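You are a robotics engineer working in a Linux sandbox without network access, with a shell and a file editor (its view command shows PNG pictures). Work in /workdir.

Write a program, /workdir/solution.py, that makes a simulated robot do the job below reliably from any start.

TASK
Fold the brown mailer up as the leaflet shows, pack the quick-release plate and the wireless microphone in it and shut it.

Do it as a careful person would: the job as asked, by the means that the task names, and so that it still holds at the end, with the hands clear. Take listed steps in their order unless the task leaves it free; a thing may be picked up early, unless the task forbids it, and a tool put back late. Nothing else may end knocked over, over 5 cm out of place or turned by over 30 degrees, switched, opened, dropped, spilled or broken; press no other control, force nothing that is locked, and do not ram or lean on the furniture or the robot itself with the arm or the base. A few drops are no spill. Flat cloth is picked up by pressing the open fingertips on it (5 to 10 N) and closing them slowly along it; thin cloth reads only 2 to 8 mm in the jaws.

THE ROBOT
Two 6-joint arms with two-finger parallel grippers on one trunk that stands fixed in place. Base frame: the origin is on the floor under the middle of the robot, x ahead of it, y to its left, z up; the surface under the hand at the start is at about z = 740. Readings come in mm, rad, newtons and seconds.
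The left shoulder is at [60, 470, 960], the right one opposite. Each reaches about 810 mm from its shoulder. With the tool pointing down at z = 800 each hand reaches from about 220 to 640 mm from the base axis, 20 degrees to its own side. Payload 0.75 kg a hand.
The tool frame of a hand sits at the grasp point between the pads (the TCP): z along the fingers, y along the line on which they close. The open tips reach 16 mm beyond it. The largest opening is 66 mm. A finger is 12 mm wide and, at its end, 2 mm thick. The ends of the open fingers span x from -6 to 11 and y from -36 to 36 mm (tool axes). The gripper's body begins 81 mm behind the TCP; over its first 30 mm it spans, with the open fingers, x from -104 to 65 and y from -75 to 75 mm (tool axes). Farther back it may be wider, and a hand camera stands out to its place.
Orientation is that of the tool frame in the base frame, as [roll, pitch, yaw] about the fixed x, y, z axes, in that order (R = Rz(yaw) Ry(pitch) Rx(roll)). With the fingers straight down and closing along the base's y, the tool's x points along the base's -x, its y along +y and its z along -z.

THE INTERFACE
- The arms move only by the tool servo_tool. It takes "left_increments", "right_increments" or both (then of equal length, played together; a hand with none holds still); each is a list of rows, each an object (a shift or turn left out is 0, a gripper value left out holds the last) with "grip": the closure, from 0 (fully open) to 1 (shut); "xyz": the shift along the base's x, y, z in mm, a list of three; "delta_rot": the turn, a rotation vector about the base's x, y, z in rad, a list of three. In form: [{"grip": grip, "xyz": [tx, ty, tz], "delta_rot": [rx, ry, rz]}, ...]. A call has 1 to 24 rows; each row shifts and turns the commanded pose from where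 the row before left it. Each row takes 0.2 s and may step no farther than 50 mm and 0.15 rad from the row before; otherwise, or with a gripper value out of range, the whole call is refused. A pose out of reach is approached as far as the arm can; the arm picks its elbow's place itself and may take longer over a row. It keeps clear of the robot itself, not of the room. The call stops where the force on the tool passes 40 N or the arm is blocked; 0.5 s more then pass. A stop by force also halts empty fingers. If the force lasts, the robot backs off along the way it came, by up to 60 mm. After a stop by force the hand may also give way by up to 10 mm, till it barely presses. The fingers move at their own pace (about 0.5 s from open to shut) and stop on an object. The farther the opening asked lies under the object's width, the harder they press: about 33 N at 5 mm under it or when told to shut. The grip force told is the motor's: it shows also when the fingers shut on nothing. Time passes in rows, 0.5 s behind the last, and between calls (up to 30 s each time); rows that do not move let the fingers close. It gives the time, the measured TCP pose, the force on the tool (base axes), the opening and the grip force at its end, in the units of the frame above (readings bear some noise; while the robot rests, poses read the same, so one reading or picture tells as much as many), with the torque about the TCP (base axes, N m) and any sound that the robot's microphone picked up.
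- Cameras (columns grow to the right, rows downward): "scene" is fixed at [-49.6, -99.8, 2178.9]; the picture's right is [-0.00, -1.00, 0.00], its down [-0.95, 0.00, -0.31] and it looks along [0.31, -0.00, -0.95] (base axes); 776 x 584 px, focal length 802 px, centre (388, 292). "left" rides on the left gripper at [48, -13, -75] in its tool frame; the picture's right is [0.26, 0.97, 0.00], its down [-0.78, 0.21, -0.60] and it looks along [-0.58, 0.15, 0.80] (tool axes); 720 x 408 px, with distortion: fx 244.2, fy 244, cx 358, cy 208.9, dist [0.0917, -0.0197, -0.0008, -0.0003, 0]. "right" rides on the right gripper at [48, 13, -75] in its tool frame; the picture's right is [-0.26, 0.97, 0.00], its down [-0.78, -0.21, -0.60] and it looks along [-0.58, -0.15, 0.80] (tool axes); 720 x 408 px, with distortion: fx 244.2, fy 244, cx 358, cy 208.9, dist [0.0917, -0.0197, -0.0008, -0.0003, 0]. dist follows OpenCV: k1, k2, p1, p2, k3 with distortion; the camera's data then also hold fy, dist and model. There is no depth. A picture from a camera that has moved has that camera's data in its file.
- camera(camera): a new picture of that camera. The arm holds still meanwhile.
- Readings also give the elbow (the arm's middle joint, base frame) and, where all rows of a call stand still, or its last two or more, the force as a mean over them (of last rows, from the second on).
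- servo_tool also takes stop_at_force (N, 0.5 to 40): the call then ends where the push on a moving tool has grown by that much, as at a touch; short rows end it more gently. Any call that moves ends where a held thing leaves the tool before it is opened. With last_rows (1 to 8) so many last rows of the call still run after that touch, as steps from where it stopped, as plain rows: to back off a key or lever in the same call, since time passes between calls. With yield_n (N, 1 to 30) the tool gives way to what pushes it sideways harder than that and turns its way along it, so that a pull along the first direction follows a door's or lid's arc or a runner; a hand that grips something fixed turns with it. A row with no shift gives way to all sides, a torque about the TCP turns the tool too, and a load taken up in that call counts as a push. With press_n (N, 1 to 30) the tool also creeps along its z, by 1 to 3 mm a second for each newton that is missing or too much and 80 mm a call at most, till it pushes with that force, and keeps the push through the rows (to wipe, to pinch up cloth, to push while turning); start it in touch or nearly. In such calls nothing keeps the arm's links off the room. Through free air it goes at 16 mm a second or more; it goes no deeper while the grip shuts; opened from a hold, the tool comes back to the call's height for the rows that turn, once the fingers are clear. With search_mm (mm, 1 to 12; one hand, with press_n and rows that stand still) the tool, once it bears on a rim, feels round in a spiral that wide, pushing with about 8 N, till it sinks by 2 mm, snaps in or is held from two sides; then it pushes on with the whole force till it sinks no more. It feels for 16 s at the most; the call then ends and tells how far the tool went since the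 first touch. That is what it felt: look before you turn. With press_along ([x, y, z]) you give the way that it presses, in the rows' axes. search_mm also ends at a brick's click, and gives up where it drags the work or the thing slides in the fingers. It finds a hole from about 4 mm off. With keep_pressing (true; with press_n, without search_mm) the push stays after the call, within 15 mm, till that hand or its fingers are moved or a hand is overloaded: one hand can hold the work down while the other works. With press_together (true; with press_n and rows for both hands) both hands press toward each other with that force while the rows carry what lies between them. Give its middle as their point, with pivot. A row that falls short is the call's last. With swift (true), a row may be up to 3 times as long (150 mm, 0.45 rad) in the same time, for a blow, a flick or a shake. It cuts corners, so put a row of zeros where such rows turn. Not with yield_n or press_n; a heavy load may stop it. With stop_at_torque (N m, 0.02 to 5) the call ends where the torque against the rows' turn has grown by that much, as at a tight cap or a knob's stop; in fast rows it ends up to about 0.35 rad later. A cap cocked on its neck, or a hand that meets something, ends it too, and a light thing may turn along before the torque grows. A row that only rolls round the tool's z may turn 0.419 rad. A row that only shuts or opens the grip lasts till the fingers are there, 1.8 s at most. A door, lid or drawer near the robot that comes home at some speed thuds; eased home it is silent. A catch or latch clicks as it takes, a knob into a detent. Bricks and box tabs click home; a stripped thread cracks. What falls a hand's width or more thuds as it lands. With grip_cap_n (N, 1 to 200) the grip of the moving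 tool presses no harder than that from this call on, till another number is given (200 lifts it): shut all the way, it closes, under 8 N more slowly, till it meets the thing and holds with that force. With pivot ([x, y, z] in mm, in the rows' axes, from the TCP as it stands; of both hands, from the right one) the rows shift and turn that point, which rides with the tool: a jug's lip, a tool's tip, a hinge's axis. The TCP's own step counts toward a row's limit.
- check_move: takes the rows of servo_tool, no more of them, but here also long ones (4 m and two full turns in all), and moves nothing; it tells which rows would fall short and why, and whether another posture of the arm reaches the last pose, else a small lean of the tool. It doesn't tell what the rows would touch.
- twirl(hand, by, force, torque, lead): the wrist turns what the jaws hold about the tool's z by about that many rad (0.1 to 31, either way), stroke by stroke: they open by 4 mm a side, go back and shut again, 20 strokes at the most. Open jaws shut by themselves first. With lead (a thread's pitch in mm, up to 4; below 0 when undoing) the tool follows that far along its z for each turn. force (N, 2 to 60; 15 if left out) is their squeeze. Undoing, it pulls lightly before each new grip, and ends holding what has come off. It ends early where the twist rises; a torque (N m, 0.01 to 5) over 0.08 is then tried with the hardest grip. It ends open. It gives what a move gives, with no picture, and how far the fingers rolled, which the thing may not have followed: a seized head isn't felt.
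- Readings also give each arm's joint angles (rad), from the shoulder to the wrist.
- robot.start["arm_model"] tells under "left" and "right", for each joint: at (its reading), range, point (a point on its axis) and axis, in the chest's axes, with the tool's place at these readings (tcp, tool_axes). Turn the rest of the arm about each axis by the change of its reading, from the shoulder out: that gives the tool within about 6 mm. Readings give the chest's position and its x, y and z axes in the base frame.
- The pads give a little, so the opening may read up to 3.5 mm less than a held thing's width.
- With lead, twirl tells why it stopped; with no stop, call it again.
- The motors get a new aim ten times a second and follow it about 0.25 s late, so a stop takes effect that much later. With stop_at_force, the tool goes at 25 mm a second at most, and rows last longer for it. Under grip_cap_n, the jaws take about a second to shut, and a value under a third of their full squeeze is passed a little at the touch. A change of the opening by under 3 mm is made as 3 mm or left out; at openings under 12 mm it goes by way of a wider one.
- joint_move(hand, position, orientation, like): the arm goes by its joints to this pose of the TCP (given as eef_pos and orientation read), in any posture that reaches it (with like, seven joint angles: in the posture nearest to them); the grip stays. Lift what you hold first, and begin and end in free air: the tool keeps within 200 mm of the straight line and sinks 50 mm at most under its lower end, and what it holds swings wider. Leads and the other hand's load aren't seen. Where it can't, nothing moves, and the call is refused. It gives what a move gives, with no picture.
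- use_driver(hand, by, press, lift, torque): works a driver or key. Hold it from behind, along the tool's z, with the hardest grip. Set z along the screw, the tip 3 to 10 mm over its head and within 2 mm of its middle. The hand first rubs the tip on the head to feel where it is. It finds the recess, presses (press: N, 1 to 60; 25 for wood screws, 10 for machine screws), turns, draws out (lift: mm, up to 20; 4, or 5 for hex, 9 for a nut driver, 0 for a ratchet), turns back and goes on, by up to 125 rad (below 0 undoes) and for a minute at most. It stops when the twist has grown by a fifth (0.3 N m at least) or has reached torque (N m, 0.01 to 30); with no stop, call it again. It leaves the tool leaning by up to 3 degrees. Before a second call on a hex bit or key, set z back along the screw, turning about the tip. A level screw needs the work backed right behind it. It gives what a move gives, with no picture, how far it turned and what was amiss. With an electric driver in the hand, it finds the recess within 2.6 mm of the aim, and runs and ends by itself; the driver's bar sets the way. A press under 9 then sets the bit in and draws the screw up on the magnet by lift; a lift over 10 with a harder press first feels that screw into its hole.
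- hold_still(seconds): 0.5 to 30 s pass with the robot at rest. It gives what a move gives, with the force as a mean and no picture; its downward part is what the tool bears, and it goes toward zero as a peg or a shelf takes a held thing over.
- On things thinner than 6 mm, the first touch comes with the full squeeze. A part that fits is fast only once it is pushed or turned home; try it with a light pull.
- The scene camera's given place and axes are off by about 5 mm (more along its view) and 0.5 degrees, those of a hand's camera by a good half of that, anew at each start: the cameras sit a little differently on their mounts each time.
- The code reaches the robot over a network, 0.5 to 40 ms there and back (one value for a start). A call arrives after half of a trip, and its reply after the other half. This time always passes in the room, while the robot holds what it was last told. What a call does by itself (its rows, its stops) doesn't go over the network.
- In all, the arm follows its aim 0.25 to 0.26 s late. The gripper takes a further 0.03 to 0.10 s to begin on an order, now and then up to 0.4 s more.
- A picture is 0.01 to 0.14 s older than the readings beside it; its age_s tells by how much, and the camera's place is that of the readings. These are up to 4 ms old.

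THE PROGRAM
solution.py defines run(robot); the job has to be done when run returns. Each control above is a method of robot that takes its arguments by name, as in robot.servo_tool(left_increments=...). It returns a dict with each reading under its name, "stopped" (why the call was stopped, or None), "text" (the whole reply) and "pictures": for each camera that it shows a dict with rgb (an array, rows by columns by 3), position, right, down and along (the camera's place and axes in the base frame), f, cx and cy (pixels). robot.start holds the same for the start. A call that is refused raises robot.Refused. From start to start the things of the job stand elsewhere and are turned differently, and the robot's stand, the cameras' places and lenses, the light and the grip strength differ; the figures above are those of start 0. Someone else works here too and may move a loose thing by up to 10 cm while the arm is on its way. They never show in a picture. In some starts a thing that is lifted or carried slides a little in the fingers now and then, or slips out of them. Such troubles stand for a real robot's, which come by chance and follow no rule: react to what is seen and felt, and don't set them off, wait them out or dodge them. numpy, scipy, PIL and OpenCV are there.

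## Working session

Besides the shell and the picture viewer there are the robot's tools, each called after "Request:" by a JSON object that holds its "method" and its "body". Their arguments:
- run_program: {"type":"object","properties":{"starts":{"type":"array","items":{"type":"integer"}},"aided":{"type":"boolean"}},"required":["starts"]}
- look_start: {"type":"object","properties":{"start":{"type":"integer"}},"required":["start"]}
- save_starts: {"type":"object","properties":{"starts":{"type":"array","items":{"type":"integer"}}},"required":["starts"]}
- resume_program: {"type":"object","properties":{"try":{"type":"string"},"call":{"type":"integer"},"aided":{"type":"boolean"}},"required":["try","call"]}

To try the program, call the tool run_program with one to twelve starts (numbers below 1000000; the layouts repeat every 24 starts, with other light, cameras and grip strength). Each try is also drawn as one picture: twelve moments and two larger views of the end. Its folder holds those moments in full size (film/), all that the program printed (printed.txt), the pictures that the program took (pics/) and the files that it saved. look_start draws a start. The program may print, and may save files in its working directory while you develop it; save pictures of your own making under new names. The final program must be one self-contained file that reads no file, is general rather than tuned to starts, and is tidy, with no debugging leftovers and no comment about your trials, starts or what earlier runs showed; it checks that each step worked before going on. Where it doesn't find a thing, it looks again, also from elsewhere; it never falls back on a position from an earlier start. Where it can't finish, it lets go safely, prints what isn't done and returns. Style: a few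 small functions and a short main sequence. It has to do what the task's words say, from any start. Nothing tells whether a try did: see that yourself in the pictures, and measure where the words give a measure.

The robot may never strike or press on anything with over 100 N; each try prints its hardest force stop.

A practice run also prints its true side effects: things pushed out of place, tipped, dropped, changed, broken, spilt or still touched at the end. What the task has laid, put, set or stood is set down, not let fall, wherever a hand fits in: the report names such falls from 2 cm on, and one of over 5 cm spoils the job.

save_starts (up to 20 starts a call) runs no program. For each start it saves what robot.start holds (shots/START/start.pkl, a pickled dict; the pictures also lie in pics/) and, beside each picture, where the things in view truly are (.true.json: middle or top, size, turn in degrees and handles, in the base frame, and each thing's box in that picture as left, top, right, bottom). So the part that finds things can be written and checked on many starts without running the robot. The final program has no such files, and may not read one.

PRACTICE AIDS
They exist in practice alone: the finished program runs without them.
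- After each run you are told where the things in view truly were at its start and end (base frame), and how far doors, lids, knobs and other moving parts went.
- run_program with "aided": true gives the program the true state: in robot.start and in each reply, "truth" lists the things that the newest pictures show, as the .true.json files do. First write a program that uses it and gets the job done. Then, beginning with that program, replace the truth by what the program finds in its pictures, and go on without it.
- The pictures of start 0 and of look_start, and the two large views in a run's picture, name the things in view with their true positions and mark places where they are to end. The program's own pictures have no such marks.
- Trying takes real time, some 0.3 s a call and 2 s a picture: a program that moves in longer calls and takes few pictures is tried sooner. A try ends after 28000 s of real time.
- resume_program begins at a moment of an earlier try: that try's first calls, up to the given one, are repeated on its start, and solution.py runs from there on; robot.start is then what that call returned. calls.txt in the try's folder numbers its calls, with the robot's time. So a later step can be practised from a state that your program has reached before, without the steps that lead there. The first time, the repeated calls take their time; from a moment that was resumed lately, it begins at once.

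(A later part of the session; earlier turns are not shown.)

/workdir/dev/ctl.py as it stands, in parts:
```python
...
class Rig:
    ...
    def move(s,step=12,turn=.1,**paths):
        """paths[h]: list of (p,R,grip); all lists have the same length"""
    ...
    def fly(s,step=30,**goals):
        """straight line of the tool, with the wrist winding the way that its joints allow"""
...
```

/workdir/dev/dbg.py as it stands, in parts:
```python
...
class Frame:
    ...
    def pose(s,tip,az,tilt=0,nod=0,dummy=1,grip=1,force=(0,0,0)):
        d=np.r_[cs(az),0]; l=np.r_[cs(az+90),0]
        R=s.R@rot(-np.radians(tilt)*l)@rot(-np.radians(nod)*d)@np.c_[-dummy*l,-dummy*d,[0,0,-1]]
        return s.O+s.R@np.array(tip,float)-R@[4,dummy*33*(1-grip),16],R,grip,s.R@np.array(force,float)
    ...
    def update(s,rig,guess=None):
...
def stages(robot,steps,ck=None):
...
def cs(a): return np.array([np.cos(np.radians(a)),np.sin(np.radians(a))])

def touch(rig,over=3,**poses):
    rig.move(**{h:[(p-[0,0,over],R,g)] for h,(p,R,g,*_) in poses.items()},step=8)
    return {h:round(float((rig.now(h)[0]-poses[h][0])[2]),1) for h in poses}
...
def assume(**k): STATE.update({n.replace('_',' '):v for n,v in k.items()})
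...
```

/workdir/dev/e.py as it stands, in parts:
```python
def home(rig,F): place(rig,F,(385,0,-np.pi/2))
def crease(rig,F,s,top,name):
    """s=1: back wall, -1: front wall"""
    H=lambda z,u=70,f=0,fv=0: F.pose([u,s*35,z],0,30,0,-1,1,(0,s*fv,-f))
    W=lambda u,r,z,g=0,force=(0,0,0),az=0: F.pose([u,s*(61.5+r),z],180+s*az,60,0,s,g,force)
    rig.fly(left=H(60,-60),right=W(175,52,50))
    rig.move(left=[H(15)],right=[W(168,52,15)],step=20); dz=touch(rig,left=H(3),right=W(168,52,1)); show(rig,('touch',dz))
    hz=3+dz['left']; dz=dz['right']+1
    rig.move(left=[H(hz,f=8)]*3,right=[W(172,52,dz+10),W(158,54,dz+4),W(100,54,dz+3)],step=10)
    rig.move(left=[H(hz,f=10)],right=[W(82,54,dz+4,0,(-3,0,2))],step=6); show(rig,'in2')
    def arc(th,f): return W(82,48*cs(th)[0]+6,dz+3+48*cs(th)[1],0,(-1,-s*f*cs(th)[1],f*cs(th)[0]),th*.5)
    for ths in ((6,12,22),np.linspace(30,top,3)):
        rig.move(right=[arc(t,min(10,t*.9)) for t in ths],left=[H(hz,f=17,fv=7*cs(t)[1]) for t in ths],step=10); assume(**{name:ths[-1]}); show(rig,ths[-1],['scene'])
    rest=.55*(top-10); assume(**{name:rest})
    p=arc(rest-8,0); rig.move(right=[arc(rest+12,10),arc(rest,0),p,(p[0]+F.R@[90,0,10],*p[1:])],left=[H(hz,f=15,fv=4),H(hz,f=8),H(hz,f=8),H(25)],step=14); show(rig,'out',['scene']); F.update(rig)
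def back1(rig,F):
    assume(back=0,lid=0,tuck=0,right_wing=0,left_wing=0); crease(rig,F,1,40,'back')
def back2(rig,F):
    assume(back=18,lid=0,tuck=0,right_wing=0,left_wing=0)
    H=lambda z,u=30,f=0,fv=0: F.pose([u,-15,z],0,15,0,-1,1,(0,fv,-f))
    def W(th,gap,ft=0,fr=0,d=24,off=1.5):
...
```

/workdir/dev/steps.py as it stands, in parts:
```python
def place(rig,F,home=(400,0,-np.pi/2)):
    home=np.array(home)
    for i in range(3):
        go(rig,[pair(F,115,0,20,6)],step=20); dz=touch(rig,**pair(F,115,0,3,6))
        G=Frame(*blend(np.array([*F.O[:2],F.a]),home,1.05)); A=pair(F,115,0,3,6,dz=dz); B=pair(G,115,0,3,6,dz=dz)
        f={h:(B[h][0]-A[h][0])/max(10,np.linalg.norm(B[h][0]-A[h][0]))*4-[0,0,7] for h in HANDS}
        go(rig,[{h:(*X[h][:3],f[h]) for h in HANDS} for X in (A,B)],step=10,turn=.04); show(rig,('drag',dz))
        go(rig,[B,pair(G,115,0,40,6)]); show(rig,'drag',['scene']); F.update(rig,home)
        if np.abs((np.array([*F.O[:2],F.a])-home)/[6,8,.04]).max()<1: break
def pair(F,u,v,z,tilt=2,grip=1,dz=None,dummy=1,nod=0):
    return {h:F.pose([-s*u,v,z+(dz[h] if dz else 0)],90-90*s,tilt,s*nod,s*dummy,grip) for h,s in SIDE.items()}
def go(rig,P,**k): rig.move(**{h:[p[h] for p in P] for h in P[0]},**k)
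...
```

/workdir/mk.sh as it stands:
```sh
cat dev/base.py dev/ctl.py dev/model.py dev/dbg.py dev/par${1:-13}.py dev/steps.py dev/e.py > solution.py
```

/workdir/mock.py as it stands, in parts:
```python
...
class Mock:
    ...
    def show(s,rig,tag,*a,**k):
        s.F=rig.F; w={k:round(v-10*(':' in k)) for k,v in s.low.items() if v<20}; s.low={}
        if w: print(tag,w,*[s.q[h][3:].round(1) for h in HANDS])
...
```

Request:
{"method": "resume_program", "body": {"try": "033_start13", "call": 11, "aided": true}}

```text
start 13: the program ran to its end; ended at 104 s after 41 calls; force stops 0; side effects: none; picture: runs/035_start13/film.png
truly, at the start (base frame, mm): brown mailer middle [287.0, -17.0, 741.0], turned -85.0 degrees; quick-release plate middle [507.0, 217.0, 748.0], turned 1.0 degrees; brown mailer inside top [291.0, -17.0, 743.0], turned -85.0 degrees; wireless microphone middle [451.0, -298.0, 749.0], turned 132.0 degrees; brown mailer left back ear middle [367.0, 113.0, 741.0], turned to 0.0 degrees (shut 90.0, open 0.0); brown mailer left lid wing middle [461.0, 110.0, 741.0], turned to 0.0 degrees (shut 90.0, open 0.0); brown mailer left wall top middle [272.0, 147.0, 741.0], turned to 0.0 degrees (shut 90.0, open 0.0); brown mailer left inner wall middle [269.0, 181.0, 741.0], turned to 0.0 degrees (shut 90.0, open 0.0); brown mailer left outer wall middle [275.0, 112.0, 741.0], turned to 0.0 degrees (shut 90.0, open 0.0); brown mailer back wall middle [380.0, -9.0, 741.0], turned to -0.0 degrees (shut 90.0, open 0.0); brown mailer lid middle [470.0, 0.0, 741.0], turned to -0.0 degrees (shut 90.0, open 0.0); brown mailer left front ear middle [184.0, 97.0, 741.0], turned to -0.0 degrees (shut 90.0, open 0.0); brown mailer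 tuck flap middle [558.0, 7.0, 741.0], turned to -0.0 degrees (shut 90.0, open 0.0); brown mailer right inner wall middle [305.0, -215.0, 741.0], turned to 0.0 degrees (shut 90.0, open 0.0); brown mailer right wall top middle [302.0, -181.0, 741.0], turned to 0.0 degrees (shut 90.0, open 0.0); brown mailer right outer wall middle [298.0, -147.0, 741.0], turned to 0.0 degrees (shut 90.0, open 0.0)
truly, at the end (base frame, mm): brown mailer middle [370.0, 20.0, 742.0], turned -102.0 degrees; quick-release plate middle [404.0, 432.0, 748.0], turned 90.0 degrees; brown mailer inside top [374.0, 19.0, 743.0], turned -102.0 degrees; wireless microphone middle [401.0, -432.0, 749.0], turned 91.0 degrees; brown mailer right front ear middle [255.0, -80.0, 747.0], turned to 11.6 degrees (shut 90.0, open 0.0); brown mailer right outer wall middle [343.0, -107.0, 742.0], turned to -0.0 degrees (shut 90.0, open 0.0); brown mailer front wall middle [279.0, 39.0, 742.0], turned to 0.7 degrees (shut 90.0, open 0.0); brown mailer right wall top middle [336.0, -141.0, 742.0], turned to 0.4 degrees (shut 90.0, open 0.0); brown mailer right inner wall middle [329.0, -175.0, 742.0], turned to 0.1 degrees (shut 90.0, open 0.0); brown mailer back wall middle [442.0, 5.0, 771.0], turned to 67.4 degrees (shut 90.0, open 0.0); brown mailer right back ear middle [417.0, -115.0, 769.0], turned to -1.9 degrees (shut 90.0, open 0.0); brown mailer right lid wing middle [439.0, -107.0, 860.0], turned to -9.2 degrees (shut 90.0, open 0.0); brown mailer lid middle [458.0, 1.0, 859.0], turned to 18.3 degrees (shut 90.0, open 0.0); brown mailer left front ear middle [306.0, 158.0, 747.0], turned to 11.1 degrees (shut 90.0, open 0.0); brown mailer left outer wall middle [397.0, 147.0, 742.0], turned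 to 0.5 degrees (shut 90.0, open 0.0); brown mailer left back ear middle [468.0, 124.0, 769.0], turned to -2.1 degrees (shut 90.0, open 0.0)
truly, parts that move: brown mailer left back ear turns from 90 (shut) to 0 (open) degrees: 0 at the start, -8.6 to 33.3 on the way, -2.1 at the end; brown mailer left lid wing turns from 90 (shut) to 0 (open) degrees: 0 at the start, 0 to 0.1 on the way, 0.1 at the end; brown mailer left wall top turns from 90 (shut) to 0 (open) degrees: 0 at the start, 0 to 2.1 on the way, 0.8 at the end; brown mailer left inner wall turns from 90 (shut) to 0 (open) degrees: 0 at the start, 0 to 0.9 on the way, 0.8 at the end; brown mailer left outer wall turns from 90 (shut) to 0 (open) degrees: 0 at the start, -2.7 to 0.6 on the way, 0.5 at the end; brown mailer back wall turns from 90 (shut) to 0 (open) degrees: -0 at the start, -0 to 89.6 on the way, 67.4 at the end; brown mailer lid turns from 90 (shut) to 0 (open) degrees: -0 at the start, -7.2 to 50.7 on the way, 18.3 at the end; brown mailer left front ear turns from 90 (shut) to 0 (open) degrees: -0 at the start, -0 to 31.3 on the way, 11.1 at the end
-1,-2,-8]
('in', {'left': 0.2, 'right': -1.3}) [383.0, -3.0, 741.0] -89.0 0 |  | l[2,4,0]F[-11,14,5] r[3,-6,1]F[-14,-14,9]
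up [384.0, -1.0, 742.0] -90.0 0 | lbe33 rbe34 | l[4,10,1]F[12,-3,0] r[4,-9,1]F[12,2,-1]
off [383.0, 0.0, 741.0] -90.0 0 | lfe11 lbe11 rbe12 | l[2,1,2]F[-2,2,-7] r[3,1,3]F[3,1,-5]
## ears call 23 t 44.4
('touch', {'left': -1.2, 'right': -0.8}) [383.0, -2.0, 741.0] -90.0 0 | lfe11 lbe11 rfe12 rbe12 | l[-1,-2,2]F[-9,12,7] r[1,2,2]F[-16,-6,11]
in2 [381.0, 0.0, 741.0] -88.0 0 | B6 lbe11 rfe12 rbe26 L-1 | l[-2,0,0]F[4,-4,15] r[2,-4,-4]F[-12,-12,3]
22 [380.0, 0.0, 741.0] -88.0 0 | B31 lbe11 rfe12 rbe25 lo1 L-1 | l[-2,1,0]F[4,-10,17] r[-3,-1,-2]F[-15,-11,-1]
40.0 [381.0, 1.0, 741.0] -87.0 0 | B48 lbe11 rfe12 rbe26 L-7 rw-13 | l[-1,1,0]F[-1,-5,14] r[-5,0,-4]F[-13,-9,-3]
out [371.0, 6.0, 742.0] -91.0 0 | F1 B17 lbe11 rfe12 rbe13 L-1 rw-1 | l[2,-4,5]F[9,-10,-7] r[-4,1,0]F[12,4,-7]
## back1 call 35 t 64.8
in [371.0, 6.0, 741.0] -91.0 0 | F1 B17 lfe11 rfe12 rbe13 L-1 rw-1 | l[-2,2,0]F[6,-7,14] r[-2,0,-3]F[-13,-6,6]
90 [372.0, 6.0, 741.0] -92.0 0 | F1 B90 lfe11 rfe12 rbe13 L2 | l[-1,1,-1]F[0,-5,13] r[-4,4,-1]F[12,8,-4]
free [368.0, 5.0, 742.0] -92.0 0 | B89 lfe11 lbe11 rbe13 L2 | l[-2,1,-1]F[8,-6,-4] r[-6,4,-1]F[8,4,-2]
120 [362.0, 1.0, 745.0] -90.0 0 | lbe11 rbe13 lo-3 lt2 li1 ro-3 rt3 L10 rw-10 | l[-2,2,-1]F[8,-5,-3] r[4,1,3]F[10,2,0]
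150 [352.0, 2.0, 742.0] -89.0 0 | lbe-3 rfe12 rbe-3 lo-1 lt1 li1 rt1 L14 rw-9 | l[-2,3,-1]F[6,-5,-4] r[0,1,2]F[9,3,-4]
173 [347.0, -1.0, 742.0] -91.0 0 | F1 lbe-9 rfe12 rbe-9 lt1 li1 ro1 L51 rw-8 | l[-2,3,-1]F[6,-4,-4] r[2,2,1]F[6,3,6]
up [370.0, 20.0, 743.0] -102.0 1 | B68 lfe11 rbe-2 lt1 li1 L18 rw-9 | l[-2,3,-1]F[4,-4,-4] r[-3,0,-3]F[-9,-3,5]
end [370.0, 20.0, 742.0] -102.0 0 | lfe11 lbe-2 rbe-2 lt1 li1 L18 rw-9 | l[-2,3,0]F[4,-4,-4] r[0,0,1]F[9,3,-8]
## back2 call 48 t 89.2
IK left 5.2 [0.74 0.51 1.82 0.72 0.71 3.05]
IK left 11.3 [0.78 0.55 1.78 0.72 0.7  3.05]
IK left 17.8 [0.81 0.59 1.73 0.72 0.69 3.05]
IK left 24.7 [0.85 0.63 1.68 0.71 0.68 3.05]
IK left 32.1 [0.88 0.67 1.63 0.7  0.67 3.05]
IK left 39.9 [0.91 0.71 1.57 0.68 0.67 3.05]
IK left 48.2 [0.94 0.76 1.5  0.66 0.67 3.05]
IK left 57.0 [0.97 0.8  1.43 0.64 0.68 3.05]
IK left 55.3 [0.97 0.81 1.43 0.65 0.67 3.05]
IK left 53.7 [0.97 0.82 1.43 0.66 0.66 3.05]
IK left 52.0 [0.97 0.84 1.43 0.67 0.65 3.05]
STOP None [('right hand out of reach, approached as far as the arm can', "row 2 (row 2: the arm would meet the robot's body; short by 5.0 mm and 0.0 rad)")]
```

```bash
cd /workdir
python3 - <<'E'
s=open('dev/steps.py').read()
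s=s.replace("def place(rig,F,home=(400,0,-np.pi/2)):","def place(rig,F,home=(400,0,-np.pi/2),u=115):").replace("pair(F,115,0,20,6)","pair(F,u,0,20,6)").replace("pair(F,115,0,3,6","pair(F,u,0,3,6").replace("pair(G,115,","pair(G,u,")
s=s.replace("        go(rig,[pair(F,u,0,20,6)],step=20);","        rig.fly(**pair(F,u,0,30,6));")
open('dev/steps.py','w').write(s)
s=open('dev/e.py').read()
open('dev/e_back.py','w').write(s)
open('dev/e.py','w').write('''def home(rig,F):
    assume(back=70,lid=18,tuck=0,right_wing=0,left_wing=0,front=0); place(rig,F,(400,0,-np.pi/2),195)
def front(rig,F):
    H=lambda z,u=70,f=0,fv=0,v=-35,tilt=35: F.pose([u,v,z],0,tilt,0,-1,1,(0,-fv,-f))
    W=lambda u,r,z,g=0,force=(0,0,0),az=0,el=30: F.pose([u,-(61.5+r),z],180-az,90-el,0,-1,g,force)
    rig.fly(left=H(60,-60),right=W(175,52,50))
    rig.move(left=[H(15)],right=[W(168,52,15)],step=20); dz=touch(rig,left=H(3),right=W(168,52,1)); show(rig,('touch',dz))
    hz=3+dz['left']; dz=dz['right']+1
    rig.move(left=[H(hz,f=8)]*3,right=[W(172,52,dz+10),W(158,54,dz+4),W(100,54,dz+3)],step=10)
    rig.move(left=[H(hz,f=10)],right=[W(82,54,dz+4,0,(-3,0,2))],step=6); show(rig,'in2')
    def arc(th,f): return W(82,48*cs(th)[0]+6*cs(max(0,th-90))[0],dz+3+48*cs(th)[1],np.interp(th,[30,70],[0,1]),(0,f*cs(th)[1],f*cs(th)[0]),min(th*.3,15),np.interp(th,[60,150],[30,55]))
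    ths=(6,12,22,35,48,60); rig.move(right=[arc(t,min(10,t*.9)) for t in ths],left=[H(hz,f=17,fv=7*cs(t)[1]) for t in ths],step=10); show(rig,60,['scene'])
    rig.move(right=[arc(35,10),arc(20,0),arc(20,0),arc(20,0),arc(20,0)],left=[H(hz,f=15,fv=4),H(hz,f=8),H(15),H(15,60,v=18,tilt=42),H(hz,60,f=10,v=18,tilt=42)],step=14); show(rig,'hop')
    H2=lambda t: H(hz,60,f=17,fv=7*cs(t)[1],v=18,tilt=42)
    for ths in ((30,45,60),(75,90,105),(120,135),(148,),(160,),(172,)):
        rig.move(right=[arc(t,np.interp(t,[130,172],[10,20])) for t in ths],left=[H2(t) for t in ths],step=10); show(rig,ths[-1],['scene'] if ths[-1]==172 else [])
    ths=(150,130,110,95,80); rig.move(right=[arc(t,np.interp(t,[80,95],[0,10])) for t in ths],left=[H2(t) for t in ths[:-1]]+[H2(0)],step=12); show(rig,'back')
    p=arc(70,0); rig.move(right=[p,(p[0]+F.R@[90,0,30],*p[1:])],left=[H2(0),H(hz,60,v=18,tilt=42)]); rig.move(left=[H(80,-60,v=0)]); show(rig,'out',['scene']); F.update(rig)
def run(robot): stages(robot,[home,front],'035_start13/back2.pkl')
''')
E
sh mk.sh; python3 mock.py | grep -v update
```

```text
('drag', {'left': -3.0, 'right': -3.0}) {'r:right wing': -2, 'l:left wing': 6} [0.1 0.7 0.5] [0.1 0.8 0.5]
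drag {'r:right wing': -4} [0.1 0.8 0.5] [0.1 0.9 0.6]
## home call 53 t 11.7
IK left 10.4 [0.76 0.54 1.81 0.9  0.58 3.05]
IK left 17.6 [0.79 0.58 1.75 0.89 0.57 3.05]
IK left 25.3 [0.82 0.63 1.69 0.87 0.56 3.05]
IK left 33.8 [0.85 0.68 1.62 0.85 0.56 3.05]
IK left 42.9 [0.88 0.73 1.55 0.82 0.56 3.05]
IK left 52.6 [0.9  0.78 1.48 0.78 0.57 3.05]
IK left 63.0 [0.92 0.83 1.39 0.74 0.58 3.05]
IK left 73.9 [0.94 0.89 1.3  0.7  0.59 3.05]
IK left 72.2 [0.94 0.9  1.3  0.71 0.58 3.05]
IK left 70.5 [0.94 0.91 1.3  0.72 0.58 3.05]
IK left 68.8 [0.94 0.92 1.29 0.73 0.57 3.05]
('touch', {'left': -3.0, 'right': -3.0}) {'J6l': 4, 'lowr': 7} [0.7 0.6 3.1] [ 2.   1.  -1.4]
IK left 68.8 [0.94 0.92 1.29 0.73 0.57 3.05]
IK left 68.8 [0.94 0.92 1.29 0.73 0.57 3.05]
IK left 68.8 [0.94 0.92 1.29 0.73 0.57 3.05]
IK left 68.8 [0.94 0.92 1.29 0.73 0.57 3.05]
IK left 68.8 [0.94 0.92 1.29 0.73 0.57 3.05]
IK left 68.8 [0.94 0.92 1.29 0.73 0.57 3.05]
IK left 68.8 [0.94 0.92 1.29 0.73 0.57 3.05]
IK left 68.8 [0.94 0.92 1.29 0.73 0.57 3.05]
IK left 68.8 [0.94 0.92 1.29 0.73 0.57 3.05]
IK left 68.8 [0.94 0.92 1.29 0.73 0.57 3.05]
IK left 68.8 [0.94 0.92 1.29 0.73 0.57 3.05]
IK left 68.8 [0.94 0.92 1.29 0.73 0.57 3.05]
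IK left 68.8 [0.94 0.92 1.29 0.73 0.57 3.05]
IK left 68.8 [0.94 0.92 1.29 0.73 0.57 3.05]
in2 {'J6l': 4, 'lowr': 10} [0.7 0.6 3.1] [ 2.1  0.9 -1.2]
IK left 68.8 [0.94 0.92 1.29 0.73 0.57 3.05]
IK left 68.8 [0.94 0.92 1.29 0.73 0.57 3.05]
IK left 68.8 [0.94 0.92 1.29 0.73 0.57 3.05]
IK left 68.8 [0.94 0.92 1.29 0.73 0.57 3.05]
IK left 68.8 [0.94 0.92 1.29 0.73 0.57 3.05]
IK left 68.8 [0.94 0.92 1.29 0.73 0.57 3.05]
60 {'J6l': 4, 'lowr': 15} [0.7 0.6 3.1] [ 2.5  0.8 -1.3]
IK left 68.8 [0.94 0.92 1.29 0.73 0.57 3.05]
IK left 68.8 [0.94 0.92 1.29 0.73 0.57 3.05]
IK left 68.8 [0.94 0.92 1.29 0.73 0.57 3.05]
IK left 68.8 [0.94 0.92 1.29 0.73 0.57 3.05]
IK left 71.3 [0.94 0.9  1.3  0.72 0.58 3.05]
IK left 73.9 [0.94 0.89 1.3  0.7  0.59 3.05]
IK left 60.6 [0.92 0.9  1.28 0.76 0.6  3.05]
IK left 48.5 [0.89 0.92 1.27 0.82 0.61 3.05]
IK left 37.7 [0.86 0.94 1.24 0.87 0.62 3.05]
IK left 28.3 [0.83 0.96 1.22 0.92 0.64 3.05]
IK left 26.0 [0.83 0.97 1.21 0.93 0.63 3.05]
IK left 23.7 [0.83 0.99 1.21 0.94 0.62 3.05]
hop {'lowl': 17, 'J6l': 4, 'l:back': 3, 'l:lid': 3} [0.9 0.6 3.1] [ 2.3  0.8 -1.3]
IK left 23.7 [0.83 0.99 1.21 0.94 0.62 3.05]
IK left 23.7 [0.83 0.99 1.21 0.94 0.62 3.05]
IK left 23.7 [0.83 0.99 1.21 0.94 0.62 3.05]
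IK left 23.7 [0.83 0.99 1.21 0.94 0.62 3.05]
IK left 23.7 [0.83 0.99 1.21 0.94 0.62 3.05]
60 {'lowl': 17, 'J6l': 4, 'l:back': 3, 'l:lid': 3} [0.9 0.6 3.1] [ 2.5  0.8 -1.3]
IK left 23.7 [0.83 0.99 1.21 0.94 0.62 3.05]
IK left 23.7 [0.83 0.99 1.21 0.94 0.62 3.05]
IK left 23.7 [0.83 0.99 1.21 0.94 0.62 3.05]
IK left 23.7 [0.83 0.99 1.21 0.94 0.62 3.05]
IK left 23.7 [0.83 0.99 1.21 0.94 0.62 3.05]
IK left 23.7 [0.83 0.99 1.21 0.94 0.62 3.05]
105 {'lowl': 17, 'J6l': 4, 'l:back': 3, 'l:lid': 3} [0.9 0.6 3.1] [ 2.   0.5 -0.9]
IK left 23.7 [0.83 0.99 1.21 0.94 0.62 3.05]
IK left 23.7 [0.83 0.99 1.21 0.94 0.62 3.05]
IK left 23.7 [0.83 0.99 1.21 0.94 0.62 3.05]
IK left 23.7 [0.83 0.99 1.21 0.94 0.62 3.05]
135 {'lowl': 17, 'J6l': 4, 'J5r': 18, 'l:back': 3, 'l:lid': 3} [0.9 0.6 3.1] [ 1.5  0.4 -0.4]
IK left 23.7 [0.83 0.99 1.21 0.94 0.62 3.05]
IK left 23.7 [0.83 0.99 1.21 0.94 0.62 3.05]
148 {'lowl': 17, 'J6l': 4, 'J5r': 18, 'l:back': 3, 'l:lid': 3} [0.9 0.6 3.1] [ 1.2  0.4 -0.1]
IK left 23.7 [0.83 0.99 1.21 0.94 0.62 3.05]
IK left 23.7 [0.83 0.99 1.21 0.94 0.62 3.05]
160 {'lowl': 17, 'J6l': 4, 'J5r': 18, 'l:back': 3, 'l:lid': 3} [0.9 0.6 3.1] [ 1.2  0.4 -0.1]
IK left 23.7 [0.83 0.99 1.21 0.94 0.62 3.05]
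IK left 23.7 [0.83 0.99 1.21 0.94 0.62 3.05]
172 {'hands': 19, 'lowl': 17, 'J6l': 4, 'J5r': 18, 'l:back': 3, 'l:lid': 3} [0.9 0.6 3.1] [ 1.2  0.4 -0.1]
IK left 23.7 [0.83 0.99 1.21 0.94 0.62 3.05]
IK left 23.7 [0.83 0.99 1.21 0.94 0.62 3.05]
IK left 23.7 [0.83 0.99 1.21 0.94 0.62 3.05]
IK left 23.7 [0.83 0.99 1.21 0.94 0.62 3.05]
IK left 23.7 [0.83 0.99 1.21 0.94 0.62 3.05]
IK left 23.7 [0.83 0.99 1.21 0.94 0.62 3.05]
IK left 23.7 [0.83 0.99 1.21 0.94 0.62 3.05]
IK left 23.7 [0.83 0.99 1.21 0.94 0.62 3.05]
IK left 23.7 [0.83 0.99 1.21 0.94 0.62 3.05]
IK left 23.7 [0.83 0.99 1.21 0.94 0.62 3.05]
back {'lowl': 17, 'J6l': 4, 'J5r': 18, 'l:back': 3, 'l:lid': 3} [0.9 0.6 3.1] [ 2.3  0.7 -1.2]
IK left 23.7 [0.83 0.99 1.21 0.94 0.62 3.05]
IK left 23.7 [0.83 0.99 1.21 0.94 0.62 3.05]
IK left 23.7 [0.83 0.99 1.21 0.94 0.62 3.05]
IK left 23.7 [0.83 0.99 1.21 0.94 0.62 3.05]
IK left 23.7 [0.83 0.99 1.21 0.94 0.62 3.05]
IK left 23.7 [0.83 0.99 1.21 0.94 0.62 3.05]
IK left 23.7 [0.83 0.99 1.21 0.94 0.62 3.05]
IK left 23.7 [0.83 0.99 1.21 0.94 0.62 3.05]
IK left 23.7 [0.83 0.99 1.21 0.94 0.62 3.05]
IK left 22.4 [0.82 0.95 1.26 0.94 0.62 3.05]
IK left 21.5 [0.82 0.92 1.3  0.93 0.62 3.05]
IK left 20.8 [0.81 0.88 1.35 0.93 0.62 3.05]
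IK left 20.4 [0.8  0.85 1.39 0.92 0.62 3.05]
IK left 20.3 [0.79 0.81 1.43 0.91 0.63 3.05]
IK left 20.4 [0.78 0.78 1.47 0.9  0.63 3.05]
IK left 20.8 [0.77 0.75 1.5  0.89 0.64 3.05]
IK left 21.3 [0.76 0.72 1.53 0.87 0.64 3.05]
IK left 22.1 [0.75 0.68 1.57 0.86 0.65 3.05]
IK left 23.0 [0.74 0.65 1.6  0.84 0.65 3.05]
IK left 24.0 [0.73 0.62 1.63 0.83 0.66 3.05]
IK left 25.2 [0.72 0.59 1.66 0.81 0.67 3.05]
IK left 26.5 [0.71 0.56 1.68 0.79 0.68 3.05]
out {'lowl': 17, 'J6l': 4, 'l:back': 3, 'l:lid': 3} [0.8 0.7 3.1] [ 2.1  0.8 -1.2]
## front call 69 t 43.3
time 43 calls 22
```

```bash
cd /workdir && ls && cat mk.sh && wc -l dev/*.py
```

```text
L.pkl
S.pkl
dev
geo.py
maps.py
mk.sh
mkpar.py
mock.py
pics
runs
shots
solution.py
start0
t1.py
t2.py
t3.py
t4.py
t5.py
t6.py
t7.py
tr.py
v
cat dev/base.py dev/ctl.py dev/model.py dev/dbg.py dev/par${1:-13}.py dev/steps.py dev/e.py > solution.py
   35 dev/base.py
   34 dev/cal.py
   16 dev/cam.py
   66 dev/ctl.py
   68 dev/dbg.py
   19 dev/e.py
   38 dev/e_back.py
   14 dev/e_front.py
   49 dev/fit.py
   23 dev/flat.py
   21 dev/kin.py
   26 dev/model.py
    4 dev/par13.py
   15 dev/shape.py
   34 dev/steps.py
  462 total
```

```bash
cd /workdir && cat dev/base.py dev/ctl.py dev/model.py
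```

```text
import numpy as np, pickle, time, cv2
from scipy.spatial.transform import Rotation as Rot
HANDS=('left','right'); SIDE={'left':1,'right':-1}
def unit(v):
    v=np.array(v,float); return v/np.linalg.norm(v)
def rot(v): return cv2.Rodrigues(np.array(v,float))[0]
def rotvec(R): return Rot.from_matrix(R).as_rotvec()
def pose(r,h): return np.array(r[h+'_eef_pos']), Rot.from_euler('xyz',r[h+'_orientation']).as_matrix()
def joints(r,h): return np.array(r[h+'_joint angles'])[[0,1,3,4,5,6]]
def tool(z,y):
    z=unit(z); y=np.array(y,float); y=unit(y-z*(y@z))
    return np.c_[np.cross(y,z),y,z]
class Kin:
    def __init__(s,m,chest=np.array([0,0,960.])):
        k=[0,1,3,4,5,6]
        s.at=np.array(m['at'])[k]; s.ax=np.array(m['axis'])[k]; s.pt=np.array(m['point'])[k]+chest
        s.ax/=np.linalg.norm(s.ax,axis=1)[:,None]
        s.rng=np.array(m['range'])[k]; s.tcp=np.array(m['tcp'])+chest
        s.R=Rot.from_matrix(np.array(m['tool_axes']).T).as_matrix()
    def fk(s,q):
        R=np.eye(3); t=np.zeros(3); P=[];A=[]
        for i in range(6):
            P.append(R@s.pt[i]+t); A.append(R@s.ax[i])
            Ri=rot(s.ax[i]*(q[i]-s.at[i]))
            t=R@(s.pt[i]-Ri@s.pt[i])+t; R=R@Ri
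        return R@s.tcp+t,R@s.R,np.array(P),np.array(A)
    def ik(s,p,R,q):
        q=np.array(q,float)
        for _ in range(60):
            p0,R0,P,A=s.fk(q); e=np.r_[p-p0,200*rotvec(R@R0.T)]
            if np.abs(e).max()<.02: break
            J=np.r_[np.cross(A,p0-P).T,200*A.T]
            dq=np.linalg.solve(J.T@J+25*np.eye(6),J.T@e); dq*=min(1,.4/np.abs(dq).max())
            q=np.clip(q+dq,s.rng[:,0],s.rng[:,1])
        return q,np.abs(e).max()
def gravity(P,A,R):
    parts=[(.8,(P[1]+P[2])/2,1),(.35,(P[2]+P[3])/2,2),(.4,(P[3]+P[4])/2,3),(.1,(P[4]+P[5])/2,4),(.85,P[4]+R[:,2]*110-R[:,0]*15,5)]
    t=np.zeros(6)
    for m,c,j in parts:
        t[:j+1]+=np.einsum('ij,ij->i',A[:j+1],np.cross(c-P[:j+1],[0,0,-9.81e-3*m]))
    return t
class Arm:
    def __init__(s,h,start):
        s.h=h; s.K=Kin(start['arm_model'][h]); s.par=np.zeros(15)
        s.cmd=pose(start,h); s.q=joints(start,h); s.way=np.zeros(6); s.grip=0.; s.force=np.zeros(3); s.bent=s.q
        s.mid=np.array([0,2.8,1.4,0,0,0]); s.half=np.array([3.7,2.6,3.2,3.5,5,3.5])
    def true(s,q):
        p,R,P,A=s.K.fk(q); g=gravity(P,A,R)
        p,R,P,A=s.K.fk(q+s.par[:6]+np.r_[0,s.par[6:10]*g[1:5],0])
        B=rot(np.r_[s.par[13:15],0]); return B@(p-P[1])+P[1]+s.par[10:13],B@R
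    def solve(s,p,R,q):
        pn,Rn=p,R
        for _ in range(3):
            q,e=s.K.ik(pn,Rn,q); pt,Rt=s.true(q); p0,R0=s.K.fk(q)[:2]; pn=p0+p-pt; Rn=R@Rt.T@R0
        return s.K.ik(pn,Rn,q)
    def give(s,q,force):
        p,R,P,A=s.K.fk(q); return np.array([7,2.8,3.3,10,11,10])*(np.cross(A,p+12*R[:,2]-P)@force)/1e6
    def lead(s,q,way):
        p,R,P,A=s.K.fk(q); g=gravity(P,A,R); k=np.array([1,g[1],g[2],1,1,1])
        return (way*s.half-s.mid)*k/1000
class Rig:
    def __init__(s,robot):
        s.robot=robot; s.r=robot.start; s.arm={h:Arm(h,robot.start) for h in HANDS}; s.goal={}; s.log=[]
        for h in HANDS: s.goal[h]=s.now(h)
    def reading(s,h): return s.arm[h].K.ik(*pose(s.r,h),joints(s.r,h))[0]
    def now(s,h): return s.arm[h].true(s.reading(h))
    def jump(s,h,p,R,like=None):
        a=s.arm[h]; q,e=a.solve(np.array(p,float),R,a.q if like is None else like); pn,Rn=a.K.fk(q)[:2]
        s.r=s.robot.joint_move(hand=h,position=pn.tolist(),orientation=Rot.from_matrix(Rn).as_euler('xyz').tolist(),like=np.insert(q,2,0).tolist())
        a.way=np.sign(q-a.q); a.q=a.bent=q; a.force=np.zeros(3); a.cmd=(pn,Rn); s.goal[h]=(np.array(p,float),R)
    def move(s,step=12,turn=.1,**paths):
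        """paths[h]: list of (p,R,grip); all lists have the same length"""
        rows={h:[] for h in paths}; s.sent={h:[] for h in paths}
        for k in range(len(next(iter(paths.values())))):
            n=1
            for h,w in paths.items():
                p0,R0=s.goal[h]; n=max(n,int(np.ceil(max(np.linalg.norm(w[k][0]-p0)/step,np.linalg.norm((w[k][3] if len(w[k])>3 else 0)-s.arm[h].force)/8,np.linalg.norm(rotvec(w[k][1]@R0.T))/turn))))
            for h,w in paths.items():
                a=s.arm[h]; p0,R0=s.goal[h]; p1,R1,g=w[k][:3]; f=w[k][3] if len(w[k])>3 else np.zeros(3); wv=rotvec(R1@R0.T)
                for t in np.arange(1,n+1)/n:
                    q,e=a.solve(p0+t*(p1-p0),rot(t*wv)@R0,a.q)
                    s.sent[h].append((p0+t*(p1-p0),rot(t*wv)@R0))
                    if e>1 or abs(q[4])<.12: print('IK',h,round(e,1),q.round(2))
                    b=q+a.give(q,a.force+t*(f-a.force)); a.way=np.clip(a.way+(b-a.bent)/.002,-1,1); a.q=q; a.bent=b
                    pc,Rc=a.K.fk(b+a.lead(q,a.way))[:2]
                    d=pc-a.cmd[0]; d*=min(1,49/(np.linalg.norm(d)+1e-9)); r=rotvec(Rc@a.cmd[1].T); r*=min(1,.149/(np.linalg.norm(r)+1e-9))
                    a.cmd=(a.cmd[0]+d,rot(r)@a.cmd[1]); rows[h].append(dict(xyz=d.tolist(),delta_rot=r.tolist(),grip=float(a.grip+t*(g-a.grip))))
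                s.goal[h]=(np.array(p1,float),R1); a.grip=g; a.force=f
        N=len(next(iter(rows.values())))
        for i in range(0,N,24):
            s.r=s.robot.servo_tool(**{h+'_increments':v[i:i+24] for h,v in rows.items()})
            odd=[k for k in s.r if 'reach' in k]
            if s.r['stopped'] or odd: print('STOP',s.r['stopped'],[(k,s.r[k]) for k in odd]); raise SystemExit
    def fly(s,step=30,**goals):
        """straight line of the tool, with the wrist winding the way that its joints allow"""
        ends={}
        for h,g in goals.items():
            a=s.arm[h]; tries=[a.solve(g[0],g[1],np.r_[a.q[:3],0,1.2,roll]) for roll in (-2,0,2)]
            ends[h]=min(tries,key=lambda t:t[1]*10+np.abs(t[0]-a.q).sum())[0]
        n=max(2,int(max(np.abs(ends[h]-s.arm[h].q).max() for h in goals)/.25)+1)
        s.move(step=step,turn=.145,**{h:[(blend(s.goal[h][0],g[0],t),s.arm[h].true(blend(s.arm[h].q,ends[h],t))[1],blend(s.arm[h].grip,g[2],t)) for t in np.arange(1,n)/n]+[g] for h,g in goals.items()})
def mirrored(half): return half+[(-u,v) for u,v in half[::-1] if u]
def blank_panels():
    """name: (parent, point on the hinge, hinge axis, outline when flat)"""
    P={'base':(None,(0,0),(1,0),mirrored([(98.2,61.5),(98.2,-61.5)])),
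       'front':('base',(0,-61.5),(-1,0),mirrored([(95,-61.5),(95,-124.3),(10,-124.3),(7,-117.2),(0,-114.3)])),
       'back':('base',(0,61.5),(1,0),mirrored([(95,124.5),(95,61.5)])),
       'lid':('back',(0,124.5),(1,0),mirrored([(87.3,244.3),(87.3,124.5)])),
       'tuck':('lid',(0,244.3),(1,0),mirrored([(61,301.7),(69,300),(75.5,295.5),(79.8,289),(81.3,281),(81.3,244.3)]))}
    ear=[(95,124),(128,120),(151.5,106),(151.5,68),(148.5,65.3),(95,65.3)]
    for side,s in (('left',-1),('right',1)):
        for name,parent,hinge,outline in (
            ('front ear','front',95,[(u,-v) for u,v in ear[::-1]]),('back ear','back',95,ear),
            ('wing','lid',87.3,[(87.3,237.3),(140.2,219),(140.2,176),(130,161.5),(120.5,150),(108.5,137),(98,130),(87.3,127)]),
            ('outer','base',98.2,[(98.2,63.5),(161.3,63.5),(161.3,-63.5),(98.2,-63.5)]),
            ('top',side+' outer',161.3,[(161.3,59),(168,59),(168,-59),(161.3,-59)]),
            ('inner',side+' top',168,[(168,59),(228,55),(228,45),(231,43),(231,23),(228,21),(228,-21),(231,-23),(231,-43),(228,-45),(228,-55),(168,-59)])):
            P[side+' '+name]=(parent,(s*hinge,0),(0,-s),[(s*u,v) for u,v in outline[::s]])
    return P
PANELS=blank_panels()
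def folded(angles):
    """name: (R, t) that takes flat (u, v, height over the middle of the card) into the blank's frame"""
    T={None:(np.eye(3),np.array([0,0,1.5]))}
    for name,(parent,point,axis,_) in PANELS.items():
        R0,t0=T[parent]; c=np.r_[point,0]; R=rot(np.r_[axis,0]*np.radians(angles.get(name,0)))
        T[name]=(R0@R,t0+R0@(c-R@c))
    return T
```

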